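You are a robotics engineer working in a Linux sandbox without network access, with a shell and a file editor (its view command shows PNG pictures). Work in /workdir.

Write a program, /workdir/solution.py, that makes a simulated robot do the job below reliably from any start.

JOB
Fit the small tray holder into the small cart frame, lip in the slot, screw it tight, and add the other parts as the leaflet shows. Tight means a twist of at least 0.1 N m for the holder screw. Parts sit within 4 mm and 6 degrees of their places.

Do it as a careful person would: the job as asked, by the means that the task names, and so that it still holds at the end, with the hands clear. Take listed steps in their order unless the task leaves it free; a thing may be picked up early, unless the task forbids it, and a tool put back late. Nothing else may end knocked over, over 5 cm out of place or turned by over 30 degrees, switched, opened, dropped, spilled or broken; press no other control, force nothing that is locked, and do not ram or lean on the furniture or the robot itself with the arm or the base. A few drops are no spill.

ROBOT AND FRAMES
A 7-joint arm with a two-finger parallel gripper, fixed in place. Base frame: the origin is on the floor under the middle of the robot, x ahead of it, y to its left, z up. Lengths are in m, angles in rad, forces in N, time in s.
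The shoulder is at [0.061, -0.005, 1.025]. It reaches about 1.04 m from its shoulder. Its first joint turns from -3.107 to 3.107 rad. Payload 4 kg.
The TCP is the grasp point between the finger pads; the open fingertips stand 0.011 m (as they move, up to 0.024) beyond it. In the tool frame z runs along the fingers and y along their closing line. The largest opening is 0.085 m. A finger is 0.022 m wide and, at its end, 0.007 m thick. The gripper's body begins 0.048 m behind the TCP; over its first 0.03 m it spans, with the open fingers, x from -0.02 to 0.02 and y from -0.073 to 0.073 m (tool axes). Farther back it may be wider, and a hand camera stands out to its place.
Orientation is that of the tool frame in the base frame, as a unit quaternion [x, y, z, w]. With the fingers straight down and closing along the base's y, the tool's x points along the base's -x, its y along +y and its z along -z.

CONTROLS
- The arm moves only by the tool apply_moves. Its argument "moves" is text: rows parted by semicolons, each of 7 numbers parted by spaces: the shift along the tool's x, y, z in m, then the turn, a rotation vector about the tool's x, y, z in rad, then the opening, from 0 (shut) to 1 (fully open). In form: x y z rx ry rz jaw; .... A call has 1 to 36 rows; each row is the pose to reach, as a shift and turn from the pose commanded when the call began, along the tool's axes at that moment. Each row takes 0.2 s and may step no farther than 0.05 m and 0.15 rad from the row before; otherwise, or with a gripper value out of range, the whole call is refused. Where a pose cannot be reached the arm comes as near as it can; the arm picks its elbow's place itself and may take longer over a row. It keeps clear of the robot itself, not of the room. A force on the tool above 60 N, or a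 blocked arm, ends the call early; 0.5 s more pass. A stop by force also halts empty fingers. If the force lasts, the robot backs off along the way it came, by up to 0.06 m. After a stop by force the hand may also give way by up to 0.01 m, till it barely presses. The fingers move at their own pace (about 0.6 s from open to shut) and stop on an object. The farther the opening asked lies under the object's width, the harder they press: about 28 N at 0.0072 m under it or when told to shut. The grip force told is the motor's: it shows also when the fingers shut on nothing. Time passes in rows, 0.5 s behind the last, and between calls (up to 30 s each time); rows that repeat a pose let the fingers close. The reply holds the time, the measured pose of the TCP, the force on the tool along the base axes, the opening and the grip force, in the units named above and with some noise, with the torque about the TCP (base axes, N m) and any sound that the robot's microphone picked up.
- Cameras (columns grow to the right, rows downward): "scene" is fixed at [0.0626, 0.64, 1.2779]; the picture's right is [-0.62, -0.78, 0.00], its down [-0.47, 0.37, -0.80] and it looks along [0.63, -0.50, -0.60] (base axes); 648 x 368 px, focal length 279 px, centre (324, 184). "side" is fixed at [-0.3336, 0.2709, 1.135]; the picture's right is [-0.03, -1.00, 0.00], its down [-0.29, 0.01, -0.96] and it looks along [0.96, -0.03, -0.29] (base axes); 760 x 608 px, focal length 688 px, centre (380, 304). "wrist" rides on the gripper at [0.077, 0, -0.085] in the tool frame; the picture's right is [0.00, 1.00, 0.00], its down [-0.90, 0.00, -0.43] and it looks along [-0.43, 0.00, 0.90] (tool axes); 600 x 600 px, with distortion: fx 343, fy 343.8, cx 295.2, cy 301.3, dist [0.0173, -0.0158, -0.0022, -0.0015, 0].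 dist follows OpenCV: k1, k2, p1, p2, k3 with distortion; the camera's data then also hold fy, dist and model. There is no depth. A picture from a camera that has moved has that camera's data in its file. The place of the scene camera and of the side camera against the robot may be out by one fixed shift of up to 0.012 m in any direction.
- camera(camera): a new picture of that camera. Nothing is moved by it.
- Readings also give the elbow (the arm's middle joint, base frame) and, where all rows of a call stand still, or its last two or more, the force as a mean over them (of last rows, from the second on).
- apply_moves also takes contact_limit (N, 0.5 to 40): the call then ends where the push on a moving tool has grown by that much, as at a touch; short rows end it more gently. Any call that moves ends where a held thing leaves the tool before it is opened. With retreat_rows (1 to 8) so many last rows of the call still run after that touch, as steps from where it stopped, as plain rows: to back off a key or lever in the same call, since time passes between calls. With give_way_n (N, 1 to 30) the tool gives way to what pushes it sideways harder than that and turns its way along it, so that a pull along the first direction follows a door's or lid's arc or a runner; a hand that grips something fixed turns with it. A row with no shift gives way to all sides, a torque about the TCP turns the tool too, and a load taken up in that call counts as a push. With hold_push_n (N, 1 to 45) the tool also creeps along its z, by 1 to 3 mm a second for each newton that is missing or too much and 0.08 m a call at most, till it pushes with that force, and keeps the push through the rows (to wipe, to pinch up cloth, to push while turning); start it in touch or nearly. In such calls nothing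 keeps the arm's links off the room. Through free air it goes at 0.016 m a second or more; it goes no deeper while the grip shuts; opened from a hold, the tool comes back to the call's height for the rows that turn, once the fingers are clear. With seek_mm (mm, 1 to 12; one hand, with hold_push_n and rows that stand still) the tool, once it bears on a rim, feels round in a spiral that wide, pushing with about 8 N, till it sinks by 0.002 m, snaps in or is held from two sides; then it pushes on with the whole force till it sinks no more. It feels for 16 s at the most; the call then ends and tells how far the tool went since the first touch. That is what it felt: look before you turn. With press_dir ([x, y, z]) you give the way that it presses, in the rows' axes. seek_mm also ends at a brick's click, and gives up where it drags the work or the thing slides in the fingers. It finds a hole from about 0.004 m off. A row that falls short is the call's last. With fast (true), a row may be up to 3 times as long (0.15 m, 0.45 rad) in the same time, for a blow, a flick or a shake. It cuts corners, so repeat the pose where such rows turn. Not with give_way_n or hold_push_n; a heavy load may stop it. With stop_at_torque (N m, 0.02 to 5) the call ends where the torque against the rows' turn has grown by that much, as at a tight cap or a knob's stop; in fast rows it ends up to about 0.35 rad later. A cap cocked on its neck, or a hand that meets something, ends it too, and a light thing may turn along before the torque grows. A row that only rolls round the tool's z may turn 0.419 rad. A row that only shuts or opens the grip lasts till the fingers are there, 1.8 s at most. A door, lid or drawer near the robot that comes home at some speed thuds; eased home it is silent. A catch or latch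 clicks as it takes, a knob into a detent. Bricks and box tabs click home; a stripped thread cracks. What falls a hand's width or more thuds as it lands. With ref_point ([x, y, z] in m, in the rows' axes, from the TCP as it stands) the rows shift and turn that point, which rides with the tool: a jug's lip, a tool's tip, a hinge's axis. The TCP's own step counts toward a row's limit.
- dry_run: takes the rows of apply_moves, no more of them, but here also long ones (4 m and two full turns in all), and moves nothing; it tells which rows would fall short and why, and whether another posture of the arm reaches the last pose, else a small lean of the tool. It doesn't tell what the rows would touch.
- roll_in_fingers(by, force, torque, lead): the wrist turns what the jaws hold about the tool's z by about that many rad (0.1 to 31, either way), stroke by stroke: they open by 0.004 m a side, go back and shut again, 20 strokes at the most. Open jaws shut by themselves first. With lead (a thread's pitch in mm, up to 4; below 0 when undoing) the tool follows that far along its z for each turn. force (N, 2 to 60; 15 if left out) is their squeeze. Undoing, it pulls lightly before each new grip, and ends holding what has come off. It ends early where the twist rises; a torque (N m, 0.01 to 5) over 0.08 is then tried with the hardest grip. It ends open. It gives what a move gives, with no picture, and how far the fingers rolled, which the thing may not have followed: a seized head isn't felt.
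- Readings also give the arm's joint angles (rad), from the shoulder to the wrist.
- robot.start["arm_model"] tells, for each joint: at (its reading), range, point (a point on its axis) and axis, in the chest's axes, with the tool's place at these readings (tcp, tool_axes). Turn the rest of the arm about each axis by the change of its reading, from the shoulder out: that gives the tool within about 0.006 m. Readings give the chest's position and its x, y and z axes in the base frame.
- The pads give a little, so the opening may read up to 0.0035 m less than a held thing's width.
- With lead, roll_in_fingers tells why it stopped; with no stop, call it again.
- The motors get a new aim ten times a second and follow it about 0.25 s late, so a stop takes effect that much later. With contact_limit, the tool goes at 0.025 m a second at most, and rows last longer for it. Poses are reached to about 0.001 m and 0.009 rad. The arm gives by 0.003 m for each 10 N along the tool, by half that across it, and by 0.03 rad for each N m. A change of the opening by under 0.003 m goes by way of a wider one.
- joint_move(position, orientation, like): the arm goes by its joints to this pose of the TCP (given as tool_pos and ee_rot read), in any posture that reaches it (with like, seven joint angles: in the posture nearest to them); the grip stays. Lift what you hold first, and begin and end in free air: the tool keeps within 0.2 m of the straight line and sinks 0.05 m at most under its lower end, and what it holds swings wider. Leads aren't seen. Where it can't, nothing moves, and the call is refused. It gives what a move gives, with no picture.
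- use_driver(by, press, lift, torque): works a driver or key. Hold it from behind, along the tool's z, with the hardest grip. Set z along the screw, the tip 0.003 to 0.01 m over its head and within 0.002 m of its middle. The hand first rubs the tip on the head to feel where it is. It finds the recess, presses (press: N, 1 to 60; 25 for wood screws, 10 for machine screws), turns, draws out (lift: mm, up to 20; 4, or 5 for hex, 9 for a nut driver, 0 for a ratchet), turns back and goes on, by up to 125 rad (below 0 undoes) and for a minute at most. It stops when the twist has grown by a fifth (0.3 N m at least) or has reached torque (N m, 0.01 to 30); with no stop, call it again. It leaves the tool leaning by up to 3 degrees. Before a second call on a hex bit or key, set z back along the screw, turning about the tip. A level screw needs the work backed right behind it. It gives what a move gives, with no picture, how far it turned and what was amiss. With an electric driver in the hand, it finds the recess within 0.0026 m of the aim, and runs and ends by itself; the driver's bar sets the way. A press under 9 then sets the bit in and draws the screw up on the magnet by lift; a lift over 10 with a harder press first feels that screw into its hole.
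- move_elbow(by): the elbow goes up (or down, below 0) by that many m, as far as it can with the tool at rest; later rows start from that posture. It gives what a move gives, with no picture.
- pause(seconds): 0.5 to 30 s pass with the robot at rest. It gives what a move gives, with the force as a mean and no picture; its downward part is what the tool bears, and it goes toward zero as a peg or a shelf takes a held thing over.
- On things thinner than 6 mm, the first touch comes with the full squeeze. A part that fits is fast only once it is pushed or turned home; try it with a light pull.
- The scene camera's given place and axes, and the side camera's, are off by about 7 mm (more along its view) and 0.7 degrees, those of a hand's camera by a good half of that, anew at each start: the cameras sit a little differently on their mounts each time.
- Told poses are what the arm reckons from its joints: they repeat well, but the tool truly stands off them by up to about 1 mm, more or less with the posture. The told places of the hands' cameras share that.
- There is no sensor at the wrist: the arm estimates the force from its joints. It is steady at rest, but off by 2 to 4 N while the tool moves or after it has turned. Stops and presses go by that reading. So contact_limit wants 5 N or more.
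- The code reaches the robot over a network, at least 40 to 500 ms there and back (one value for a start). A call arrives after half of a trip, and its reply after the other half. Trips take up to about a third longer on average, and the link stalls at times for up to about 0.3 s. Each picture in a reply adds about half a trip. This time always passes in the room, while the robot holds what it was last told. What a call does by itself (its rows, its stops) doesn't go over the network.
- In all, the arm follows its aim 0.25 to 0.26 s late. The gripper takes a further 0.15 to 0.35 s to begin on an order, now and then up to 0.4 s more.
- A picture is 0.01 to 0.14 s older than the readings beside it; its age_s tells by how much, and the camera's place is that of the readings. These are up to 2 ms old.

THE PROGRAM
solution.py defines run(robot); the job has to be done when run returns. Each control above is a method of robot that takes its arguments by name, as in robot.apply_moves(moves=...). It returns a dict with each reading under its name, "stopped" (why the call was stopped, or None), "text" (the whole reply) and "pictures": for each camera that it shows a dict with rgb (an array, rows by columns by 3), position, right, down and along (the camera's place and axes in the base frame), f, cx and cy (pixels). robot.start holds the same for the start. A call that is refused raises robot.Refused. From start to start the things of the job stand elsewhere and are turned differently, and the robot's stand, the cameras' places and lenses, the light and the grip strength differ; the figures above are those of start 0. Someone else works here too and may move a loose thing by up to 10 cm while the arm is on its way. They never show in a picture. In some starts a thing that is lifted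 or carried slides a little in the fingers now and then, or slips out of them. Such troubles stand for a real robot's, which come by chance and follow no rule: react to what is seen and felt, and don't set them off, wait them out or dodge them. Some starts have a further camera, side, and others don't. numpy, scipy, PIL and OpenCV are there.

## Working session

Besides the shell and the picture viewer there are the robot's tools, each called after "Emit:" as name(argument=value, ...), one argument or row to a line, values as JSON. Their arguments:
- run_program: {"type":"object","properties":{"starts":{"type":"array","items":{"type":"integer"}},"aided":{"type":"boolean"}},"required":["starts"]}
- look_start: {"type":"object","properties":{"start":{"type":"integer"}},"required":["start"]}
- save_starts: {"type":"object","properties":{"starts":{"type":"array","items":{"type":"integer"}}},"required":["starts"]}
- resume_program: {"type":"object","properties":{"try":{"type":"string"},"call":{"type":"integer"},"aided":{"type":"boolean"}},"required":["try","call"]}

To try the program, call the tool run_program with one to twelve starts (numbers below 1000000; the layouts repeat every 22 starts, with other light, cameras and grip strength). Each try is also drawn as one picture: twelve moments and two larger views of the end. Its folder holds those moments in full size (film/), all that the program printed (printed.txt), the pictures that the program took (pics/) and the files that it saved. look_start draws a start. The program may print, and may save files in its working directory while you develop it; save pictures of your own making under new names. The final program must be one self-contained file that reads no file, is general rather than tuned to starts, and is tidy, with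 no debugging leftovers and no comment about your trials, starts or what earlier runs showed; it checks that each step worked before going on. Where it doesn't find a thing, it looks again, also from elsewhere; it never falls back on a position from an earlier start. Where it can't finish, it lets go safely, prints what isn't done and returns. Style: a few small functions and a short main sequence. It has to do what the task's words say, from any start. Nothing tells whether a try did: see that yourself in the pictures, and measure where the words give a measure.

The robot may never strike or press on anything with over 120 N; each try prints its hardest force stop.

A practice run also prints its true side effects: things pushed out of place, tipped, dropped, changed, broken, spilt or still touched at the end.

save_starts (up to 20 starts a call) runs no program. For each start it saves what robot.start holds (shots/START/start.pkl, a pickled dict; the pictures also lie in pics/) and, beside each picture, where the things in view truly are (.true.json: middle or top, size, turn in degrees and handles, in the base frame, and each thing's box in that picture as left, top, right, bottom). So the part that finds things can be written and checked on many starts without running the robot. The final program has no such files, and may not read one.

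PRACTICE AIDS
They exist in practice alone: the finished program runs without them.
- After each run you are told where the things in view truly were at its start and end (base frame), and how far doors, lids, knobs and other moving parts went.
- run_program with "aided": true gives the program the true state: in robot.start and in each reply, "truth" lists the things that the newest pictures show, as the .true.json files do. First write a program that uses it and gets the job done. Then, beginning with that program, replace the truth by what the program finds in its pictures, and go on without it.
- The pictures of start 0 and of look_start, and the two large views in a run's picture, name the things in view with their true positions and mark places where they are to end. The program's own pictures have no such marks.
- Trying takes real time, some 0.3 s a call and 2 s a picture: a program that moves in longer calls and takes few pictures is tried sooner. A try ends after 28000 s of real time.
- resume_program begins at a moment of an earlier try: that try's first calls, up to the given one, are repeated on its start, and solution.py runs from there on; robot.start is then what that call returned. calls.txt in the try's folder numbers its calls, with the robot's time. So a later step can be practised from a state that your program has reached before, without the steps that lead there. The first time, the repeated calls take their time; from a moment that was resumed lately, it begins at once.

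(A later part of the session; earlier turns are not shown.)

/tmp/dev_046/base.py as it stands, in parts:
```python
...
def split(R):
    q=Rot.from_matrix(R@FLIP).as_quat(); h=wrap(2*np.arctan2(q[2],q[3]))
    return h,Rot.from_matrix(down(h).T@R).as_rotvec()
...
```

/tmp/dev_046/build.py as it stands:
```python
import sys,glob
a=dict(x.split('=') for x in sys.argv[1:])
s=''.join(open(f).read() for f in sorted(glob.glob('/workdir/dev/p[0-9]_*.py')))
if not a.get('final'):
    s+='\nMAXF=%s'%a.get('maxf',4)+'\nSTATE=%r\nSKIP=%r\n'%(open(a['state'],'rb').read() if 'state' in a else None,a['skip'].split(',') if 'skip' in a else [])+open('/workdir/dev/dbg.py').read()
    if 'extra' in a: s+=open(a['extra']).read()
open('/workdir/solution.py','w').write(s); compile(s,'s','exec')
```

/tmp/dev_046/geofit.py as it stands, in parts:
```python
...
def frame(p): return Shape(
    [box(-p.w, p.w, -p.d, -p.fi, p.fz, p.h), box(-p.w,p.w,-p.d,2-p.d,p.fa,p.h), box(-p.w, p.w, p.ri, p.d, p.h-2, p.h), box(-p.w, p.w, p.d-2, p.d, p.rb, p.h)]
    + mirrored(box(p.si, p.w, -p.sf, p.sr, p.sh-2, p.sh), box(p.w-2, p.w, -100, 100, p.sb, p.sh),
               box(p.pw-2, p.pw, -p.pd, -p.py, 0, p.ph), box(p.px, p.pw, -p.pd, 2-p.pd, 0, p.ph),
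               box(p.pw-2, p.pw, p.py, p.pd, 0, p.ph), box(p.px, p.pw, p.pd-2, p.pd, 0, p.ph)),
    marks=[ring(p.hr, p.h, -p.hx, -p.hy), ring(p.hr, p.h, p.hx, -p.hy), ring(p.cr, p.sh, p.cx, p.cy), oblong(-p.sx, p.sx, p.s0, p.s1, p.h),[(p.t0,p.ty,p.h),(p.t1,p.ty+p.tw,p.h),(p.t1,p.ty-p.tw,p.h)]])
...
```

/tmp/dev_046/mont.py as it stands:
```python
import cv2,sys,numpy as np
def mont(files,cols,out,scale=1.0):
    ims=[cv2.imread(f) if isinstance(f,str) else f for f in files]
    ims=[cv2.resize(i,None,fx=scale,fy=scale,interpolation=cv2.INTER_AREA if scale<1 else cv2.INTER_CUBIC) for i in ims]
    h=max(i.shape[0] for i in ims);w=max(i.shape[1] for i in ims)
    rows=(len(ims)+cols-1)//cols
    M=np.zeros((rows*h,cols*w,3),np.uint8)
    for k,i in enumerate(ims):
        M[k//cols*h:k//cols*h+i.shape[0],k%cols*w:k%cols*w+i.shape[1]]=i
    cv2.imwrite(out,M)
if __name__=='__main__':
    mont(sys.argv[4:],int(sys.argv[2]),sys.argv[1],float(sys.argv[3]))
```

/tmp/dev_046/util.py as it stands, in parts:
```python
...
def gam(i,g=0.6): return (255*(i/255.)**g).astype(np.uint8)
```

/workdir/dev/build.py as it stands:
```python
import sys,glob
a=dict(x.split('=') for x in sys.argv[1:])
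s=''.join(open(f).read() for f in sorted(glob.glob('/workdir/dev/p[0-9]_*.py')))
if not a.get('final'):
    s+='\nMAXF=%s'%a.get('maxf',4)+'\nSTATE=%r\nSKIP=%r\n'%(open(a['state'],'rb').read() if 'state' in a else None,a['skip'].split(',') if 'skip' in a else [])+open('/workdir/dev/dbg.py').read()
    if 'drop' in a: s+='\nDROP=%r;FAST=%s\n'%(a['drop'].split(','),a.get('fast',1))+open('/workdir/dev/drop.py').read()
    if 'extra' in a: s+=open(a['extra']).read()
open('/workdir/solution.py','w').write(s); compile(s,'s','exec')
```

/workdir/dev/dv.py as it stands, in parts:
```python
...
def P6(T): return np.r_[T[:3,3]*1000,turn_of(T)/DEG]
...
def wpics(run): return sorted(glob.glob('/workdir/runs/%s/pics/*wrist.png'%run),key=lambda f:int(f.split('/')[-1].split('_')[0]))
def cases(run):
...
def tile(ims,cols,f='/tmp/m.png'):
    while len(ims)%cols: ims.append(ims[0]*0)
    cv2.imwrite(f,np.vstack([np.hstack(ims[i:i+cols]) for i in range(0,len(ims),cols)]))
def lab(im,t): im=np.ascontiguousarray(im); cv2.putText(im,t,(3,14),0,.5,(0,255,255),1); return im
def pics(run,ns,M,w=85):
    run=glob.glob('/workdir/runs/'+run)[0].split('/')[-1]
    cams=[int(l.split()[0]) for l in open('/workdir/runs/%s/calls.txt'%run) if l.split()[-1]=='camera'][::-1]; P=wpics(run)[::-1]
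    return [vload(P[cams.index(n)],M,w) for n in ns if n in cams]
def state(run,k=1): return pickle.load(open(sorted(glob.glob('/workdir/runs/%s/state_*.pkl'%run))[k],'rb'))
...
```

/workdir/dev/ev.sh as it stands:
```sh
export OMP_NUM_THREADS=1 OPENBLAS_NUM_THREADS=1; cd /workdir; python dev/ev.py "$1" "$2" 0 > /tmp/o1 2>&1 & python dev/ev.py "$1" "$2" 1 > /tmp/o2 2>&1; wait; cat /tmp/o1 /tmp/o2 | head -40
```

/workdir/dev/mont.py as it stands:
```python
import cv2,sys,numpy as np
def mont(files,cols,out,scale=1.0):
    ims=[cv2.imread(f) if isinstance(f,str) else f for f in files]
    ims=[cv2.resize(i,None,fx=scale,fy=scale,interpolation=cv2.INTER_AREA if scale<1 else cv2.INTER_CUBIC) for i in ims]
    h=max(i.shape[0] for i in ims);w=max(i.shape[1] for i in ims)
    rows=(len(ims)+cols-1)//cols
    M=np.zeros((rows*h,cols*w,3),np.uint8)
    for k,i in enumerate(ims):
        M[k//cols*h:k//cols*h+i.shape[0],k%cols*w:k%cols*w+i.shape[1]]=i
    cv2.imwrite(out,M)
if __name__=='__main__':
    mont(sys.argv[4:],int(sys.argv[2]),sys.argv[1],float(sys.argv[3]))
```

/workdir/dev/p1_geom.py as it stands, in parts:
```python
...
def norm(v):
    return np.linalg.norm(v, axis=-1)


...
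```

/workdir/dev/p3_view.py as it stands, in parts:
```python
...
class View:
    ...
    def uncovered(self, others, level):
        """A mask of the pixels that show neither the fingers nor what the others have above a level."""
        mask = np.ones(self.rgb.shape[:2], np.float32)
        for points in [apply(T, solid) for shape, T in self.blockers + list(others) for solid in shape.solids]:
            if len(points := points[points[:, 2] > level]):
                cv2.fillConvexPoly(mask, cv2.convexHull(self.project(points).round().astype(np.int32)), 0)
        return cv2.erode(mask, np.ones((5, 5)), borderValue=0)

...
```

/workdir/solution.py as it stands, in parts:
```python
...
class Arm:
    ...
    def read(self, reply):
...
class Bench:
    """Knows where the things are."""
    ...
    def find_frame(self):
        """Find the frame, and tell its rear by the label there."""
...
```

```bash
cd /workdir; timeout 300 sh dev/ev.sh '070_start1[45][457]' '' | fold -w 230 | head -20; cat > /tmp/t.py <<'E'
exec(open('/workdir/dev/dv.py').read())
st=state('070_start149'); V=pics('070_start149',range(0,st['n']+1),np.eye(4)); it=iter(V)
R=NS(start=dict(tool_pos=[.5,0,1],ee_rot=[0,1,0,0],grip_width=.085,**{'joint angles':[0]*7}),pause=lambda **k:0)
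b=Bench(R); b.arm.swing=lambda T:0; b.arm.look=lambda:next(it); b.find_frame(); print(P6(b.frame.pose),P6(st['things'][0]['pose']))
E
python /tmp/t.py; python dev/build.py final=1; cp solution.py final_v1.py; sed -n '1,30p' solution.py | head -5
```

```text
70_145@88 older ok1 t0/0 0.89/0.60 3s; 70_145@349  tray ok1 t0/0 0.99/0.52 2s; 70_147@108 older ok1 t0/0 0.85/0.53 3s; 70_154@109 screw ok2 t80/80 0.86/0.21 2s; 70_154@287 river ok3 t86/157 0.97/0.46 3s; 70_155@105 screw ok2 t0/0 
0.91/0.36 2s; 70_155@137 river ok5 t86/22 0.95/0.44 3s; 70_155@210 older ok2 t0/0 0.85/0.51 3s; 70_155@487 river ok3 t86/157 0.95/0.46 4s; 70_155@617  clip ok2 t89/90 0.91/0.64 10s; 70_145@329  tray ok1 t0/0 0.99/0.52 2s; 70_147@6
1  clip ok1 t89/90 0.92/0.60 12s; 70_154@50 ainer ok1 t0/0 0.82/0.55 5s; 70_154@267 river ok4 t86/0 0.96/0.44 4s; 70_155@98 older ok1 t23/24 0.88/0.30 32s; 70_155@120 river ok5 t86/0 0.95/0.45 3s; 70_155@154 river ok3 t86/157 0.94
/0.46 3s; 70_155@269 older ok1 t0/0 0.83/0.52 3s; 70_155@592  clip ok2 t89/90 0.94/0.60 15s; [ 526.61 -106.66  740.     -0.     -0.    -90.17] [ 527.3  -106.56  740.     -0.     -0.    -90.01]
"""Assemble the grease catcher: holder, two screws, cup, foil, tray, strainer, clip."""
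from collections import namedtuple
from contextlib import suppress
from dataclasses import dataclass
from functools import lru_cache
```

Emit:
run_program(
  starts=[157,158,159,160,161,162,163,164,165,166,167,168],
)

```text
start 157: the program ran to its end; ended at 1355 s after 443 calls; force stops 0; side effects: none; picture: runs/071_start157/film.png
truly, at the start (base frame, m): small tray holder middle [0.48, -0.155, 0.769], turned -130.0 degrees; grease cup middle [0.086, -0.446, 0.755], turned 150.0 degrees; foil insert middle [-0.016, -0.617, 0.756], turned 131.0 degrees; small drip tray middle [0.224, -0.612, 0.763], turned 139.0 degrees; drain strainer middle [0.224, -0.287, 0.754], turned 119.0 degrees; holder screw middle [0.418, -0.379, 0.751], turned 159.0 degrees; holder screw middle [0.804, -0.347, 0.751], turned 142.0 degrees; hose clip middle [0.326, -0.354, 0.757], turned 76.0 degrees
truly, at the end (base frame, m): small tray holder middle [0.333, -0.412, 0.816], turned -135.0 degrees; grease cup middle [0.335, -0.415, 0.776], turned 45.0 degrees; foil insert middle [0.333, -0.414, 0.779], turned 45.0 degrees; small drip tray middle [0.337, -0.414, 0.83], turned -135.0 degrees; drain strainer middle [0.337, -0.414, 0.816], turned 123.0 degrees; holder screw middle [0.305, -0.303, 0.82], turned 25.0 degrees; holder screw middle [0.223, -0.385, 0.82], turned 71.0 degrees; hose clip middle [0.259, -0.489, 0.834], turned 45.0 degrees; grease catcher leaflet middle [0.561, -0.602, 0.873], turned -128.0 degrees

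start 158: the program ran to its end; ended at 1162 s after 391 calls; force stops 0; side effects: none; picture: runs/071_start158/film.png
truly, at the start (base frame, m): small tray holder middle [0.573, 0.07, 0.769], turned -89.0 degrees; grease cup middle [0.461, -0.251, 0.755], turned -79.0 degrees; foil insert middle [0.519, -0.562, 0.756], turned -109.0 degrees; small drip tray middle [0.699, -0.527, 0.763], turned -87.0 degrees; drain strainer middle [0.478, -0.063, 0.754], turned -55.0 degrees; holder screw middle [0.794, -0.074, 0.751], turned 134.0 degrees; holder screw middle [0.707, 0.203, 0.751], turned 43.0 degrees; hose clip middle [0.577, -0.222, 0.757], turned -122.0 degrees; cross screwdriver middle [0.528, 0.242, 0.755], turned 2.0 degrees
truly, at the end (base frame, m): small tray holder middle [0.627, -0.207, 0.816], turned -90.0 degrees; grease cup middle [0.631, -0.208, 0.776], turned -90.0 degrees; foil insert middle [0.63, -0.208, 0.779], turned -90.0 degrees; small drip tray middle [0.631, -0.206, 0.83], turned -90.0 degrees; drain strainer middle [0.632, -0.206, 0.816], turned -55.0 degrees; holder screw middle [0.53, -0.264, 0.82], turned 139.0 degrees; holder screw middle [0.53, -0.148, 0.82], turned -28.0 degrees; hose clip middle [0.629, -0.312, 0.834], turned 90.0 degrees

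start 159: the program ran to its end; ended at 1787 s after 655 calls; force stops 0; side effects: none; picture: runs/071_start159/film.png
truly, at the start (base frame, m): small tray holder middle [0.482, 0.101, 0.769], turned -166.0 degrees; grease cup middle [0.396, -0.292, 0.755], turned 109.0 degrees; foil insert middle [0.439, -0.527, 0.756], turned -156.0 degrees; small drip tray middle [0.638, -0.425, 0.763], turned -134.0 degrees; drain strainer middle [0.744, -0.053, 0.754], turned 73.0 degrees; holder screw middle [0.575, -0.224, 0.751], turned 175.0 degrees; holder screw middle [0.607, -0.111, 0.751], turned 22.0 degrees; hose clip middle [0.733, -0.171, 0.757], turned 101.0 degrees
truly, at the end (base frame, m): small tray holder middle [0.577, -0.155, 0.816], turned -90.0 degrees; grease cup middle [0.579, -0.156, 0.776], turned 90.0 degrees; foil insert middle [0.58, -0.156, 0.779], turned 90.0 degrees; small drip tray middle [0.581, -0.155, 0.83], turned -90.0 degrees; drain strainer middle [0.581, -0.154, 0.816], turned -25.0 degrees; holder screw middle [0.48, -0.214, 0.82], turned -136.0 degrees; holder screw middle [0.48, -0.098, 0.82], turned 72.0 degrees; hose clip middle [0.579, -0.262, 0.834], turned -91.0 degrees

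start 160: the program ran to its end; ended at 1275 s after 451 calls; force stops 0; side effects: none; picture: runs/071_start160/film.png
truly, at the start (base frame, m): small tray holder middle [0.446, 0.131, 0.769], turned -93.0 degrees; grease cup middle [0.512, -0.182, 0.755], turned 147.0 degrees; foil insert middle [0.394, -0.623, 0.756], turned -63.0 degrees; small drip tray middle [0.58, -0.512, 0.763], turned 9.0 degrees; drain strainer middle [0.719, 0.171, 0.754], turned -150.0 degrees; holder screw middle [0.721, 0.243, 0.751], turned -109.0 degrees; hose clip middle [0.678, -0.012, 0.757], turned 158.0 degrees; cross screwdriver middle [0.487, 0.283, 0.755], turned 7.0 degrees
truly, at the end (base frame, m): small tray holder middle [0.527, -0.156, 0.816], turned -90.0 degrees; grease cup middle [0.53, -0.157, 0.776], turned 90.0 degrees; foil insert middle [0.531, -0.156, 0.779], turned -91.0 degrees; small drip tray middle [0.531, -0.155, 0.83], turned -90.0 degrees; drain strainer middle [0.531, -0.155, 0.816], turned 180.0 degrees; holder screw middle [0.43, -0.098, 0.82], turned -46.0 degrees; holder screw middle [0.43, -0.214, 0.82], turned 150.0 degrees; hose clip middle [0.529, -0.262, 0.834], turned -90.0 degrees; grease catcher leaflet middle [0.847, -0.177, 0.873], turned -88.0 degrees

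start 161: the program ran to its end; ended at 1370 s after 468 calls; force stops 0; side effects: none; picture: runs/071_start161/film.png
truly, at the start (base frame, m): small tray holder middle [0.337, -0.144, 0.769], turned -87.0 degrees; grease cup middle [0.303, -0.65, 0.755], turned 65.0 degrees; foil insert middle [0.304, -0.828, 0.756], turned 102.0 degrees; small drip tray middle [0.532, -0.684, 0.763], turned 55.0 degrees; drain strainer middle [0.393, -0.465, 0.754], turned 7.0 degrees; holder screw middle [0.513, -0.405, 0.751], turned 123.0 degrees; hose clip middle [0.358, -0.361, 0.757], turned -158.0 degrees
truly, at the end (base frame, m): small tray holder middle [0.427, -0.405, 0.816], turned -90.0 degrees; grease cup middle [0.429, -0.407, 0.776], turned 90.0 degrees; foil insert middle [0.431, -0.406, 0.779], turned 90.0 degrees; small drip tray middle [0.431, -0.406, 0.83], turned -90.0 degrees; drain strainer middle [0.43, -0.405, 0.816], turned 96.0 degrees; holder screw middle [0.33, -0.464, 0.82], turned 21.0 degrees; holder screw middle [0.33, -0.348, 0.82], turned -114.0 degrees; hose clip middle [0.429, -0.512, 0.834], turned 90.0 degrees

start 162: the program ran to its end; ended at 1482 s after 510 calls; force stops 0; side effects: none; picture: runs/071_start162/film.png
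truly, at the start (base frame, m): small tray holder middle [0.126, 0.472, 0.769], turned 70.0 degrees; grease cup middle [0.339, 0.337, 0.755], turned 150.0 degrees; foil insert middle [0.447, 0.098, 0.756], turned -152.0 degrees; small drip tray middle [0.627, 0.177, 0.763], turned 117.0 degrees; drain strainer middle [0.207, 0.787, 0.754], turned -117.0 degrees; holder screw middle [0.395, 0.423, 0.751], turned 65.0 degrees; holder screw middle [0.351, 0.447, 0.751], turned 25.0 degrees; hose clip middle [0.318, 0.666, 0.749], turned 73.0 degrees
truly, at the end (base frame, m): small tray holder middle [0.376, 0.369, 0.816], turned -45.0 degrees; grease cup middle [0.379, 0.369, 0.776], turned -45.0 degrees; foil insert middle [0.379, 0.37, 0.779], turned -45.0 degrees; small drip tray middle [0.378, 0.371, 0.83], turned -45.0 degrees; drain strainer middle [0.378, 0.371, 0.816], turned -144.0 degrees; holder screw middle [0.268, 0.34, 0.82], turned 25.0 degrees; holder screw middle [0.35, 0.258, 0.82], turned -107.0 degrees; hose clip middle [0.454, 0.294, 0.834], turned -45.0 degrees; grease catcher leaflet middle [0.604, 0.586, 0.873], turned -51.0 degrees

start 163: the program ran to its end; ended at 1251 s after 370 calls; force stops 0; side effects: none; picture: runs/071_start163/film.png
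truly, at the start (base frame, m): small tray holder middle [0.395, 0.023, 0.769], turned -90.0 degrees; grease cup middle [0.337, -0.465, 0.755], turned -168.0 degrees; foil insert middle [0.422, -0.684, 0.756], turned -38.0 degrees; small drip tray middle [0.557, -0.435, 0.763], turned -22.0 degrees; drain strainer middle [0.546, 0.238, 0.754], turned -71.0 degrees; holder screw middle [0.5, -0.29, 0.751], turned -144.0 degrees; hose clip middle [0.517, -0.228, 0.757], turned -58.0 degrees; cross screwdriver middle [0.4, 0.206, 0.755], turned -23.0 degrees
truly, at the end (base frame, m): small tray holder middle [0.476, -0.205, 0.816], turned -90.0 degrees; grease cup middle [0.479, -0.206, 0.776], turned 90.0 degrees; foil insert middle [0.48, -0.206, 0.779], turned -90.0 degrees; small drip tray middle [0.48, -0.205, 0.83], turned -90.0 degrees; drain strainer middle [0.48, -0.205, 0.816], turned -136.0 degrees; holder screw middle [0.38, -0.148, 0.82], turned 180.0 degrees; holder screw middle [0.38, -0.264, 0.82], turned -95.0 degrees; hose clip middle [0.479, -0.312, 0.834], turned 90.0 degrees; grease catcher leaflet middle [0.788, -0.278, 0.873], turned -91.0 degrees

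start 164: the program ran to its end; ended at 1174 s after 357 calls; force stops 0; side effects: none; picture: runs/071_start164/film.png
truly, at the start (base frame, m): small tray holder middle [0.406, 0.334, 0.769], turned -85.0 degrees; grease cup middle [0.37, -0.215, 0.755], turned 115.0 degrees; foil insert middle [0.32, -0.361, 0.756], turned -65.0 degrees; small drip tray middle [0.575, -0.264, 0.763], turned 178.0 degrees; holder screw middle [0.327, 0.092, 0.751], turned 14.0 degrees; holder screw middle [0.488, 0.088, 0.751], turned 43.0 degrees; hose clip middle [0.745, 0.313, 0.757], turned 63.0 degrees; grease catcher leaflet middle [0.818, 0.044, 0.873], turned -90.0 degrees
truly, at the end (base frame, m): small tray holder middle [0.475, 0.045, 0.816], turned -90.0 degrees; grease cup middle [0.479, 0.044, 0.776], turned -90.0 degrees; foil insert middle [0.478, 0.045, 0.779], turned 90.0 degrees; small drip tray middle [0.479, 0.045, 0.83], turned -90.0 degrees; drain strainer middle [0.478, 0.045, 0.816], turned 2.0 degrees; holder screw middle [0.38, 0.102, 0.82], turned 1.0 degrees; holder screw middle [0.38, -0.014, 0.82], turned -83.0 degrees; hose clip middle [0.479, -0.062, 0.834], turned -91.0 degrees; grease catcher leaflet middle [0.818, 0.044, 0.873], turned -90.0 degrees

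start 165: the program ran to its end; ended at 1319 s after 433 calls; force stops 0; side effects: none; picture: runs/071_start165/film.png
truly, at the start (base frame, m): small tray holder middle [0.478, 0.202, 0.769], turned -72.0 degrees; grease cup middle [0.428, -0.336, 0.755], turned -102.0 degrees; foil insert middle [0.602, -0.455, 0.756], turned -52.0 degrees; small drip tray middle [0.64, -0.282, 0.763], turned 170.0 degrees; drain strainer middle [0.636, -0.12, 0.754], turned -115.0 degrees; holder screw middle [0.645, -0.07, 0.751], turned 107.0 degrees; holder screw middle [0.775, 0.294, 0.751], turned -115.0 degrees; hose clip middle [0.636, 0.257, 0.757], turned 27.0 degrees
truly, at the end (base frame, m): small tray holder middle [0.576, -0.055, 0.816], turned -90.0 degrees; grease cup middle [0.579, -0.055, 0.776], turned -90.0 degrees; foil insert middle [0.579, -0.056, 0.779], turned -90.0 degrees; small drip tray middle [0.579, -0.055, 0.83], turned -90.0 degrees; drain strainer middle [0.579, -0.055, 0.816], turned -86.0 degrees; holder screw middle [0.48, 0.002, 0.82], turned 68.0 degrees; holder screw middle [0.48, -0.114, 0.82], turned 173.0 degrees; hose clip middle [0.579, -0.162, 0.834], turned -90.0 degrees

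start 166: the program ran to its end; ended at 1216 s after 426 calls; force stops 0; side effects: none; picture: runs/071_start166/film.png
truly, at the start (base frame, m): small tray holder middle [0.445, 0.185, 0.769], turned 87.0 degrees; grease cup middle [0.545, -0.139, 0.755], turned 151.0 degrees; foil insert middle [0.538, -0.561, 0.756], turned -97.0 degrees; small drip tray middle [0.458, -0.354, 0.763], turned -153.0 degrees; drain strainer middle [0.538, 0.046, 0.754], turned -108.0 degrees; holder screw middle [0.513, -0.046, 0.751], turned -127.0 degrees; holder screw middle [0.755, 0.229, 0.751], turned 50.0 degrees
truly, at the end (base frame, m): small tray holder middle [0.526, -0.105, 0.816], turned -90.0 degrees; grease cup middle [0.53, -0.106, 0.776], turned -90.0 degrees; foil insert middle [0.53, -0.105, 0.779], turned -90.0 degrees; small drip tray middle [0.53, -0.105, 0.83], turned -90.0 degrees; drain strainer middle [0.53, -0.105, 0.816], turned 161.0 degrees; holder screw middle [0.43, -0.048, 0.82], turned -94.0 degrees; holder screw middle [0.43, -0.164, 0.82], turned -19.0 degrees; hose clip middle [0.529, -0.212, 0.834], turned -90.0 degrees

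start 167: the program ran to its end; ended at 1166 s after 366 calls; force stops 0; side effects: none; picture: runs/071_start167/film.png
truly, at the start (base frame, m): small tray holder middle [0.429, 0.17, 0.769], turned -99.0 degrees; grease cup middle [0.39, -0.352, 0.755], turned 111.0 degrees; foil insert middle [0.388, -0.53, 0.756], turned 151.0 degrees; small drip tray middle [0.628, -0.449, 0.763], turned 37.0 degrees; drain strainer middle [0.696, 0.019, 0.754], turned 121.0 degrees; holder screw middle [0.499, -0.063, 0.751], turned -177.0 degrees; holder screw middle [0.572, 0.08, 0.751], turned 92.0 degrees; hose clip middle [0.683, 0.283, 0.757], turned 109.0 degrees
truly, at the end (base frame, m): small tray holder middle [0.526, -0.105, 0.816], turned -90.0 degrees; grease cup middle [0.529, -0.106, 0.776], turned 90.0 degrees; foil insert middle [0.53, -0.106, 0.779], turned 89.0 degrees; small drip tray middle [0.53, -0.105, 0.83], turned -90.0 degrees; drain strainer middle [0.531, -0.105, 0.816], turned 119.0 degrees; holder screw middle [0.43, -0.048, 0.82], turned 172.0 degrees; holder screw middle [0.43, -0.164, 0.82], turned 19.0 degrees; hose clip middle [0.529, -0.212, 0.834], turned -90.0 degrees; grease catcher leaflet middle [0.854, -0.17, 0.873], turned -90.0 degrees

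start 168: the program ran to its end; ended at 1123 s after 360 calls; force stops 0; side effects: none; picture: runs/071_start168/film.png
truly, at the start (base frame, m): small tray holder middle [0.537, -0.081, 0.769], turned -130.0 degrees; grease cup middle [0.205, -0.356, 0.755], turned 136.0 degrees; foil insert middle [0.134, -0.483, 0.756], turned 138.0 degrees; small drip tray middle [0.315, -0.575, 0.763], turned -92.0 degrees; drain strainer middle [0.476, -0.244, 0.754], turned 157.0 degrees; holder screw middle [0.777, -0.063, 0.751], turned -27.0 degrees; holder screw middle [0.638, -0.358, 0.751], turned -115.0 degrees; hose clip middle [0.703, -0.298, 0.757], turned 130.0 degrees
truly, at the end (base frame, m): small tray holder middle [0.438, -0.303, 0.816], turned -135.0 degrees; grease cup middle [0.44, -0.308, 0.776], turned -135.0 degrees; foil insert middle [0.441, -0.31, 0.779], turned -135.0 degrees; small drip tray middle [0.441, -0.306, 0.83], turned -135.0 degrees; drain strainer middle [0.441, -0.305, 0.816], turned 66.0 degrees; holder screw middle [0.411, -0.197, 0.82], turned -98.0 degrees; holder screw middle [0.329, -0.279, 0.82], turned 147.0 degrees; hose clip middle [0.365, -0.383, 0.834], turned -135.0 degrees; grease catcher leaflet middle [0.655, -0.554, 0.873], turned -134.0 degrees
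```

```bash
cd /workdir; cmp solution.py final_v1.py && echo same; ls runs/071_start168; for r in runs/071_*; do echo "${r: -3} printed=$(wc -c < $r/printed.txt 2>/dev/null) use_driver=$(grep -c use_driver $r/calls.txt) roll=$(grep -c roll_in $r/calls.txt)"; done; cat dev/drops.py | head -20; ls runs/071_start168/film runs/071_start168/pics | head -30 | tr '\n' ' '
```

```text
same
calls.txt
film
film.png
pics
printed.txt
solution.py
157 printed=0 use_driver=2 roll=8
158 printed=0 use_driver=2 roll=8
159 printed=0 use_driver=3 roll=8
160 printed=0 use_driver=2 roll=8
161 printed=0 use_driver=2 roll=8
162 printed=0 use_driver=2 roll=8
163 printed=0 use_driver=2 roll=8
164 printed=0 use_driver=2 roll=9
165 printed=0 use_driver=2 roll=8
166 printed=0 use_driver=2 roll=8
167 printed=0 use_driver=3 roll=8
168 printed=0 use_driver=2 roll=9
import glob,re,sys
for r in sorted(glob.glob('/workdir/runs/'+sys.argv[1])):
    try: L=open(r+'/log.txt').read().splitlines()
    except: continue
    T={int(l.split()[0]):float(l.split()[1]) for l in open(r+'/calls.txt') if l[0].isdigit()}; k=0; o=[]; done=True
    for l in L:
        m=re.match(r'  @(\d+) pick (.*?) \[.*lean (.*)',l)
        if m: k+=1; done=False; pk=m
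        m=re.match(r'   @(\d+) confirm',l)
        if m: cf=int(m[1])
        if 'DROP' in l: done=True
        if 'FAULT' in l and 'left the' in l and not done:
            done=True; n=int(re.search(r'@(\d+)',l)[1]); o.append('#%d %s +%dc %.0fs %s%s'%(k,pk[2][-6:],n-cf-3,T.get(n,0)-T.get(cf+3,0),re.sub(r'[ .]+',' ',pk[3])[:18],' tool' if 'tool' in l else ''))
    if o: print(r.split('/')[-1][1:3],r.split('start')[-1],'of %d:'%k,' | '.join(o))
runs/071_start168/film: 00_0s.png 01_27s.png 02_55s.png 03_102s.png 04_134s.png 05_169s.png 06_255s.png 07_420s.png 08_577s.png 09_755s.png 10_930s.png 11_1123s.png  runs/071_start168/pics: 000_scene.json 000_scene.png 000_side.json 000_side.png 000_wrist.json 000_wrist.png 004_wrist.json 004_wrist.png 008_wrist.json 008_wrist.png 011_wrist.json 011_wrist.png 014_wrist.json 014_wrist.png 018_wrist.json 
```

View /workdir/runs/071_start168/film.png

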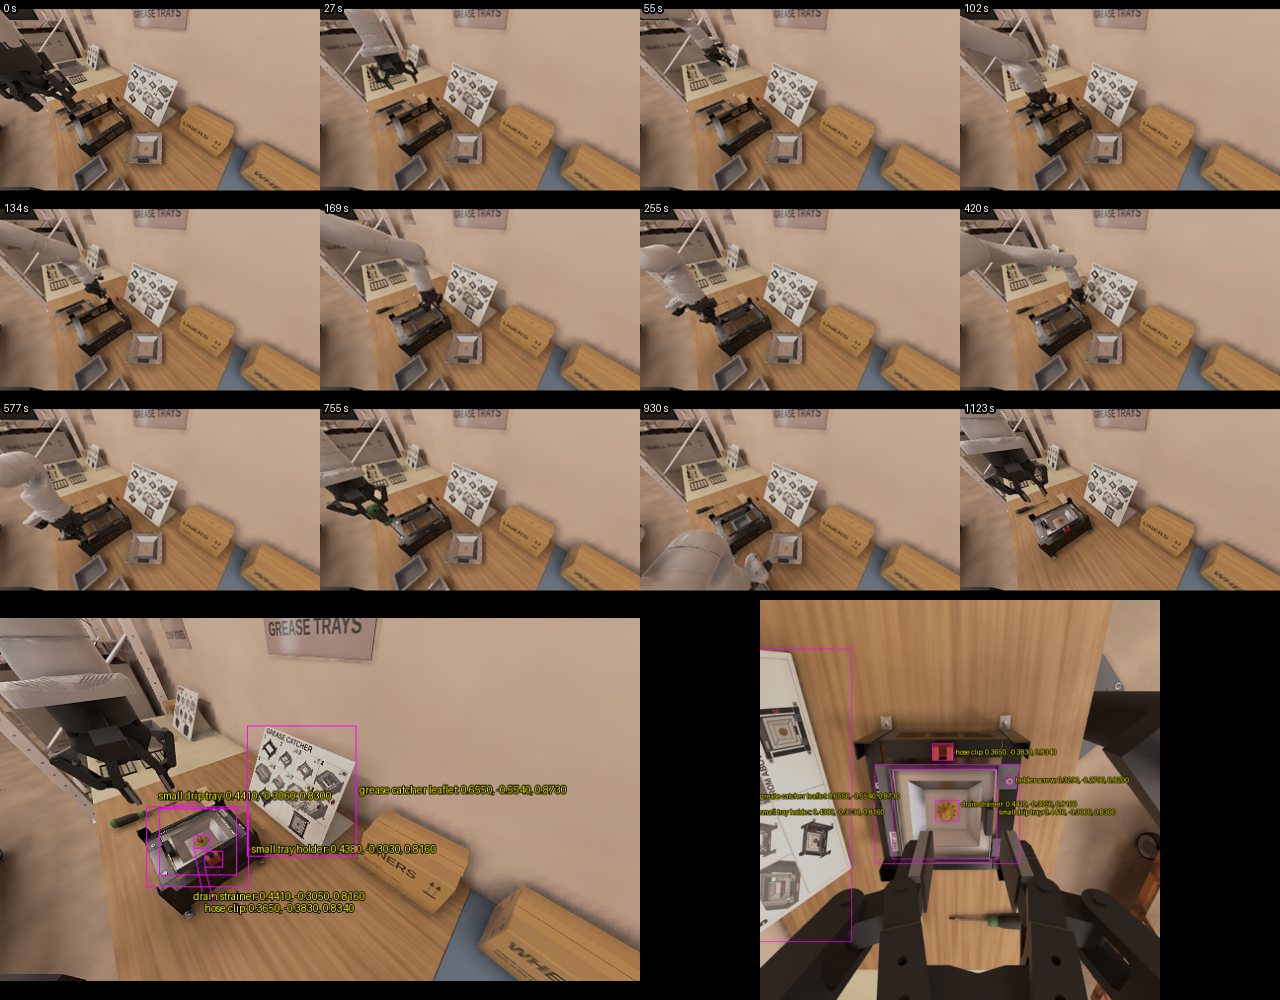

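```bash
cd /workdir; cat > /tmp/t.py <<'E'
import numpy as np
# holder cup foil tray strainer screw screw clip
D={157:(-135,333,-412,335,-415,333,-414,337,-414,337,-414,305,-303,223,-385,259,-489),
158:(-90,627,-207,631,-208,630,-208,631,-206,632,-206,530,-264,530,-148,629,-312),
159:(-90,577,-155,579,-156,580,-156,581,-155,581,-154,480,-214,480,-98,579,-262),
160:(-90,527,-156,530,-157,531,-156,531,-155,531,-155,430,-98,430,-214,529,-262),
161:(-90,427,-405,429,-407,431,-406,431,-406,430,-405,330,-464,330,-348,429,-512),
162:(-45,376,369,379,369,379,370,378,371,378,371,268,340,350,258,454,294),
163:(-90,476,-205,479,-206,480,-206,480,-205,480,-205,380,-148,380,-264,479,-312),
164:(-90,475,45,479,44,478,45,479,45,478,45,380,102,380,-14,479,-62),
165:(-90,576,-55,579,-55,579,-56,579,-55,579,-55,480,2,480,-114,579,-162),
166:(-90,526,-105,530,-106,530,-105,530,-105,530,-105,430,-48,430,-164,529,-212),
167:(-90,526,-105,529,-106,530,-106,530,-105,531,-105,430,-48,430,-164,529,-212),
168:(-135,438,-303,440,-308,441,-310,441,-306,441,-305,411,-197,329,-279,365,-383)}
np.set_printoptions(precision=1,suppress=True,linewidth=200); A=[]
for k,(a,*p) in D.items():
    a=np.radians(a); R=np.array([[np.cos(a),-np.sin(a)],[np.sin(a),np.cos(a)]]); p=np.reshape(p,(-1,2))
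    q=(p-p[5:7].mean(0))@R+[0,-99]; e=q[[0,1,2,3,4,7]]-[[0,-3.5],[0,0],[0,0],[0,0],[0,0],[106,0]]; A.append(e)
    print(k,e.ravel(),'max %.1f'%np.linalg.norm(e,axis=1).max())
print(np.mean(A,0).ravel(),np.std(A,0).ravel(),sep='\n')
E
python /tmp/t.py; cat runs/071_start168/pics/004_wrist.json | cut -c1-600; echo; grep -h "confirm \(tray holder\|drip tray\|grease cup\|foil\)" runs/070_*/log.txt | grep -E "\] \[ *-?[0-9]\.[0-9 ] +-?[0-9]\.[0-9 ] +(47|65|20|21)\." | sed -E 's/.*confirm (.*) [01]\.[0-9]+ moved \[[^]]*\]/\1/' | tr -s ' ' | sort | head -50
```

```text
157 [-0.7  1.4  0.   1.4  0.7 -0.7 -2.1  2.1 -2.1  2.1  0.1 -0. ] max 3.0
158 [1.  1.5 2.  2.  2.  1.  0.  2.  0.  3.  0.  0. ] max 3.0
159 [-1.   1.5  0.   0.   0.   1.  -1.   2.  -2.   2.   0.   0. ] max 2.8
160 [ 0.   1.5  1.   1.   0.   2.  -1.   2.  -1.   2.   0.   0. ] max 2.2
161 [-1.   1.5  1.   0.   0.   2.   0.   2.  -1.   1.   0.   0. ] max 2.0
162 [-2.1  1.4  0.  -0.  -0.7  0.7 -2.1  0.7 -2.1  0.7  0.1 -0. ] max 2.5
163 [-1.   0.5  0.   0.   0.   1.  -1.   1.  -1.   1.   0.   0. ] max 1.4
164 [-1.  -0.5  0.   0.  -1.  -1.  -1.   0.  -1.  -1.   0.   0. ] max 1.4
165 [-1.   0.5 -1.   0.   0.   0.  -1.   0.  -1.   0.   0.   0. ] max 1.1
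166 [-1.   0.5  0.   1.  -1.   1.  -1.   1.  -1.   1.   0.   0. ] max 1.4
167 [-1.   0.5  0.   0.   0.   1.  -1.   1.  -1.   2.   0.   0. ] max 2.2
168 [-2.1 -1.5  0.  -0.   0.7  2.1 -2.1 -0.7 -2.8 -1.4  0.1 -0. ] max 3.2
[-0.9  0.7  0.3  0.4  0.1  0.8 -1.1  1.1 -1.3  1.   0.  -0. ]
[0.8 0.9 0.7 0.7 0.8 1.  0.7 0.9 0.7 1.3 0.  0. ]
{"position": [0.4678, 0.2695, 1.2417], "right": [0.5557, -0.8314, 0.0038], "down": [-0.794, -0.5293, 0.2989], "along": [-0.2464, -0.1692, -0.9543], "f": 343.0, "cx": 295.2, "cy": 301.3, "fy": 343.8, "dist": [0.0173, -0.0158, -0.0022, -0.0015, 0], "model": "radial", "age_s": 0.018}

drip tray [ 0.5 1.6 65.9] y-0 t0.0 TRUE d[-0.2 0.5 1.5] t0
drip tray [-0.1 1.7 65.9] y-0 t0.0 TRUE d[0. 0.6 1.5] t0
drip tray [-0.7 0.9 65.9] y-0 t0.0 TRUE d[-0.1 -1.4 1.5] t0
drip tray [-0.9 1.5 65.9] y-1 t0.0 TRUE d[0.7 2. 1.5] t0
drip tray [-1.5 1.2 65.9] y-0 t0.0 TRUE d[1.1 0.8 1.5] t0
drip tray [-1.5 2. 65.9] y-0 t0.0 TRUE d[ 1.2 -0.3 1.5] t0
drip tray [-1.6 0.5 65.9] y0 t0.0 TRUE d[0. 1.2 1.5] t0
drip tray [-1.8 1.6 65.9] y0 t0.0 TRUE d[ 0.6 -0.7 1.5] t0
drip tray [-1.8 2.1 65.9] y-0 t0.0 TRUE d[ 0.9 -0.5 1.5] t0
drip tray [-1.9 2.2 65.9] y-0 t0.0 TRUE d[0.7 0.1 1.5] t0
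drip tray [-2. 2.8 65.9] y0 t0.0 TRUE d[ 1.1 -0.5 1.5] t0
drip tray [-2.3 1.7 65.9] y-0 t0.0 TRUE d[-0.4 0.2 1.5] t0
foil insert [ 0.2 1.2 21.7] y-0 t0.0 TRUE d[0.4 0.8 0.8] t0
foil insert [ 0.3 1. 21.7] y-0 t0.0 TRUE d[0.3 0.6 0.8] t0
foil insert [ 0.6 1. 21.7] y-0 t0.0 TRUE d[ 0.5 -0.4 0.8] t0
foil insert [ 0.6 1.1 21.7] y-0 t0.0 TRUE d[ 1.2 -0.2 0.8] t0
foil insert [ 1. 0.6 21.7] y1 t0.0 TRUE d[-0.5 1.2 0.8] t0
foil insert [ 1.6 1. 21.7] y-180 t0.0 TRUE d[ 1.4 -0.1 0.8] t0
foil insert [-0. 2.5 21.7] y180 t0.0 TRUE d[ 1.2 -1.1 0.8] t0
foil insert [-0.3 3.1 21.7] y180 t0.0 TRUE d[-1. -0.8 0.8] t0
foil insert [-0.5 0.7 21.7] y179 t0.0 TRUE d[0.1 0.7 0.8] t0
foil insert [-0.8 1.5 21.7] y-0 t0.0 TRUE d[-0. -1. 0.8] t0
foil insert [-1.1 0.9 21.7] y-0 t0.0 TRUE d[-0.2 1.6 0.8] t0
foil insert [-1.1 1.4 21.7] y-0 t0.0 TRUE d[-0.8 -0.1 0.8] t0
grease cup [ 0.1 0.7 20.2] y-1 t0.0 TRUE d[0.3 1.1 0.8] t0
grease cup [ 0.1 1.1 20.2] y180 t0.0 TRUE d[0.5 0.5 0.8] t0
grease cup [ 0.2 1.6 20.2] y180 t0.0 TRUE d[1.4 0.4 0.8] t0
grease cup [ 0.2 1.7 20.2] y-0 t0.0 TRUE d[ 1. -1.1 0.8] t0
grease cup [ 0.3 1.5 20.2] y-0 t0.0 TRUE d[ 0.9 -1.1 0.8] t0
grease cup [ 1.4 0.6 20.2] y180 t0.0 TRUE d[0.2 0.3 0.8] t0
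grease cup [-0.1 0.6 20.2] y180 t0.0 TRUE d[1.1 0.8 0.8] t0
grease cup [-0.4 0.7 20.2] y-180 t0.0 TRUE d[ 1.5 -0.4 0.8] t0
grease cup [-0.5 3.3 20.2] y180 t0.0 TRUE d[-0.8 -1. 0.8] t0
grease cup [-0.8 1.2 20.2] y180 t0.0 TRUE d[0.2 0.1 0.8] t0
grease cup [-0.9 0.5 20.2] y0 t0.0 TRUE d[ 0.1 -1. 0.8] t0
grease cup [-1.2 0.9 20.2] y-1 t0.0 TRUE d[1. 1.6 0.8] t0
tray holder [ 0. 1.1 47. ] y-0 t0.0 TRUE d[-0.3 -0.5 0.4] t0
tray holder [ 0.1 0.2 47. ] y-0 t0.0 TRUE d[0.5 1.2 0.4] t0
tray holder [ 0.4 0.6 47. ] y-0 t0.0 TRUE d[0.1 0.7 0.4] t0
tray holder [ 0.4 1.1 47. ] y-0 t0.0 TRUE d[-0.5 0. 0.3] t0
tray holder [ 0.6 0.5 47. ] y0 t0.0 TRUE d[0.8 0.3 0.4] t0
tray holder [ 0.8 0.6 47. ] y0 t0.0 TRUE d[ 1.3 -0.6 0.4] t0
tray holder [ 1.6 0.7 47. ] y0 t0.0 TRUE d[-0.8 1.1 0.4] t0
tray holder [-0.2 0.5 47. ] y0 t0.0 TRUE d[-0.6 0.3 0.4] t0
tray holder [-0.5 0.6 47. ] y-0 t0.0 TRUE d[0.4 1.7 0.3] t0
tray holder [-0.9 0.9 47. ] y-0 t0.0 TRUE d[-0.8 -0.3 0.4] t0
```

```bash
cd /workdir; cat > dev/shut.py <<'E'
# pictures of a run in which the fingers are shut on nothing
exec(open('/workdir/dev/dv.py').read())
ref=[c for c in cases('070_start150') if c.n==198][0]
v=ref.view(); m=v.uncovered([],0)==0; m=cv2.erode(np.uint8(m),np.ones((25,25)))>0; m[470:]=0; m[:,:265]=0; m[:,330:]=0
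def dark(f):
    g=cv2.imread(f,0).astype(float); return np.percentile(g[m],85)/np.percentile(g,75)
print('ref',dark(ref.file),m.sum())
ims=[]
for r in sorted(glob.glob('/workdir/runs/'+sys.argv[1])):
    r=r.split('/')[-1]; S=sorted((dark(f),f) for f in wpics(r))[:5]
    for s,f in S: ims.append(lab(cv2.resize(gam(cv2.imread(f),.7)[230:560,135:465],(125,125)),'%s %s'%(r[-3:],f.split('/')[-1][:3])))
tile(ims,10)
E
python dev/shut.py '071_*'
```

```text
ref 0.5398230088495575 7816
```

View /tmp/m.png

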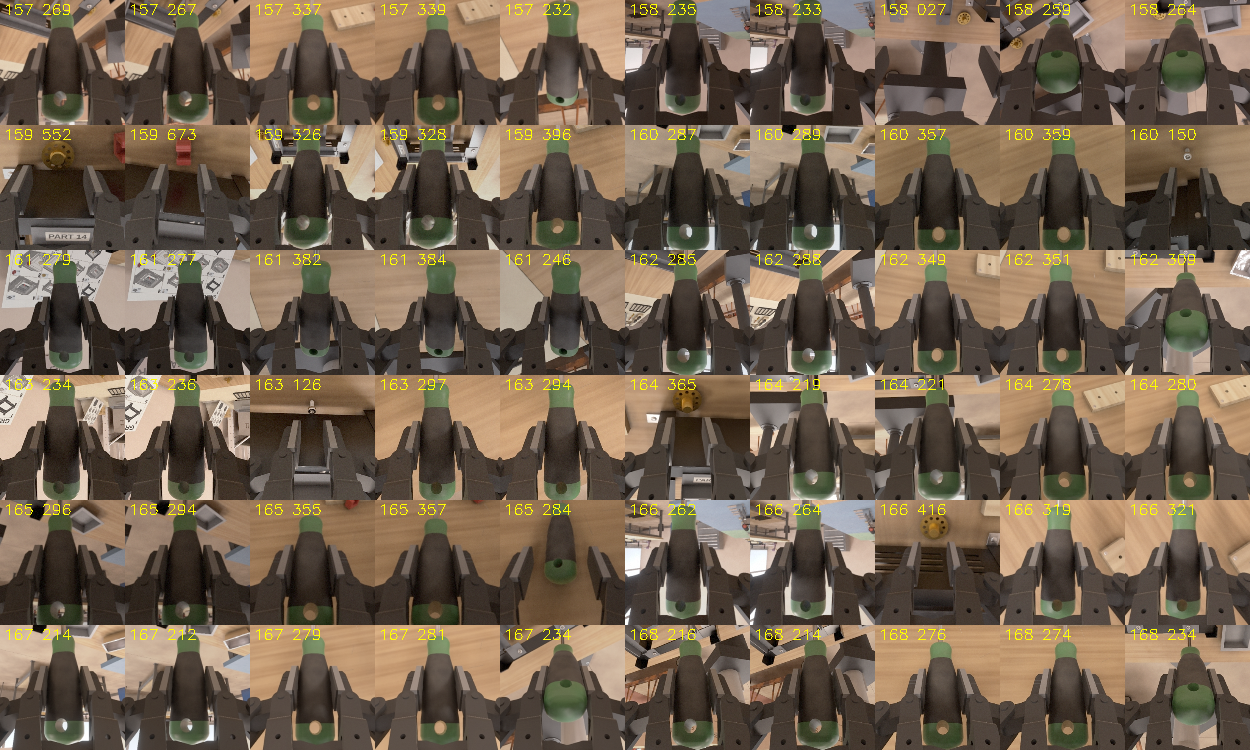

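```bash
cd /workdir; cat > dev/shut.py <<'E'
# pictures of a run in which the fingers are shut on nothing
exec(open('/workdir/dev/dv.py').read())
def prep(f):
    g=np.log(cv2.imread(f,0).astype(np.float32)+15); return cv2.GaussianBlur(g,(0,0),1.5)-cv2.GaussianBlur(g,(0,0),6)
ref=prep([c for c in cases('070_start150') if c.n==198][0].file)[400:560,215:380]
ims=[]
for r in sorted(glob.glob('/workdir/runs/'+sys.argv[1])):
    r=r.split('/')[-1]; S=sorted(((cv2.matchTemplate(prep(f)[360:600,175:420],ref,cv2.TM_CCOEFF_NORMED).max(),f) for f in wpics(r)),reverse=True)[:5]
    print(r[-3:],' '.join('%s:%.2f'%(f.split('/')[-1][:3],s) for s,f in S))
    for s,f in S: ims.append(lab(cv2.resize(gam(cv2.imread(f),.7)[230:560,135:465],(125,125)),'%s %s'%(r[-3:],f.split('/')[-1][:3])))
tile(ims,10)
E
python dev/shut.py '070_*'; python dev/shut.py '071_*'; cp /tmp/m.png /tmp/m071.png; cmp solution.py final_v1.py && echo same
```

```text
145 384:0.81 097:0.41 365:0.35 426:0.35 355:0.34
146 276:0.40 278:0.40 218:0.39 352:0.38 381:0.38
147 064:0.64 168:0.44 166:0.44 220:0.38 222:0.37
148 249:0.54 174:0.53 172:0.53 251:0.53 434:0.49
149 223:0.40 382:0.33 182:0.32 364:0.30 366:0.30
150 237:1.00 377:0.98 610:0.96 488:0.89 093:0.39
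151 109:0.44 112:0.44 158:0.40 156:0.38 237:0.32
152 087:0.80 197:0.48 121:0.46 246:0.45 200:0.44
153 126:0.38 124:0.37 082:0.35 399:0.31 401:0.31
154 122:0.76 453:0.76 318:0.76 074:0.73 242:0.39
155 155:0.83 174:0.81 109:0.76 067:0.43 294:0.41
156 274:0.73 066:0.39 233:0.38 502:0.35 185:0.35
157 136:0.44 134:0.43 416:0.36 069:0.36 220:0.35
158 385:0.37 383:0.35 061:0.32 063:0.32 109:0.31
159 539:0.75 500:0.61 480:0.58 130:0.55 199:0.46
160 158:0.41 160:0.41 193:0.32 166:0.31 239:0.29
161 486:0.42 085:0.40 064:0.40 088:0.39 154:0.38
162 478:0.86 417:0.74 067:0.47 186:0.45 091:0.44
163 092:0.42 136:0.38 369:0.37 134:0.37 367:0.33
164 164:0.37 354:0.35 202:0.33 356:0.31 155:0.31
165 085:0.80 110:0.76 152:0.74 417:0.37 067:0.37
166 444:0.40 097:0.37 405:0.37 196:0.35 423:0.34
167 380:0.41 166:0.40 279:0.36 281:0.36 115:0.35
168 274:0.39 276:0.38 051:0.36 216:0.35 214:0.34
same
```

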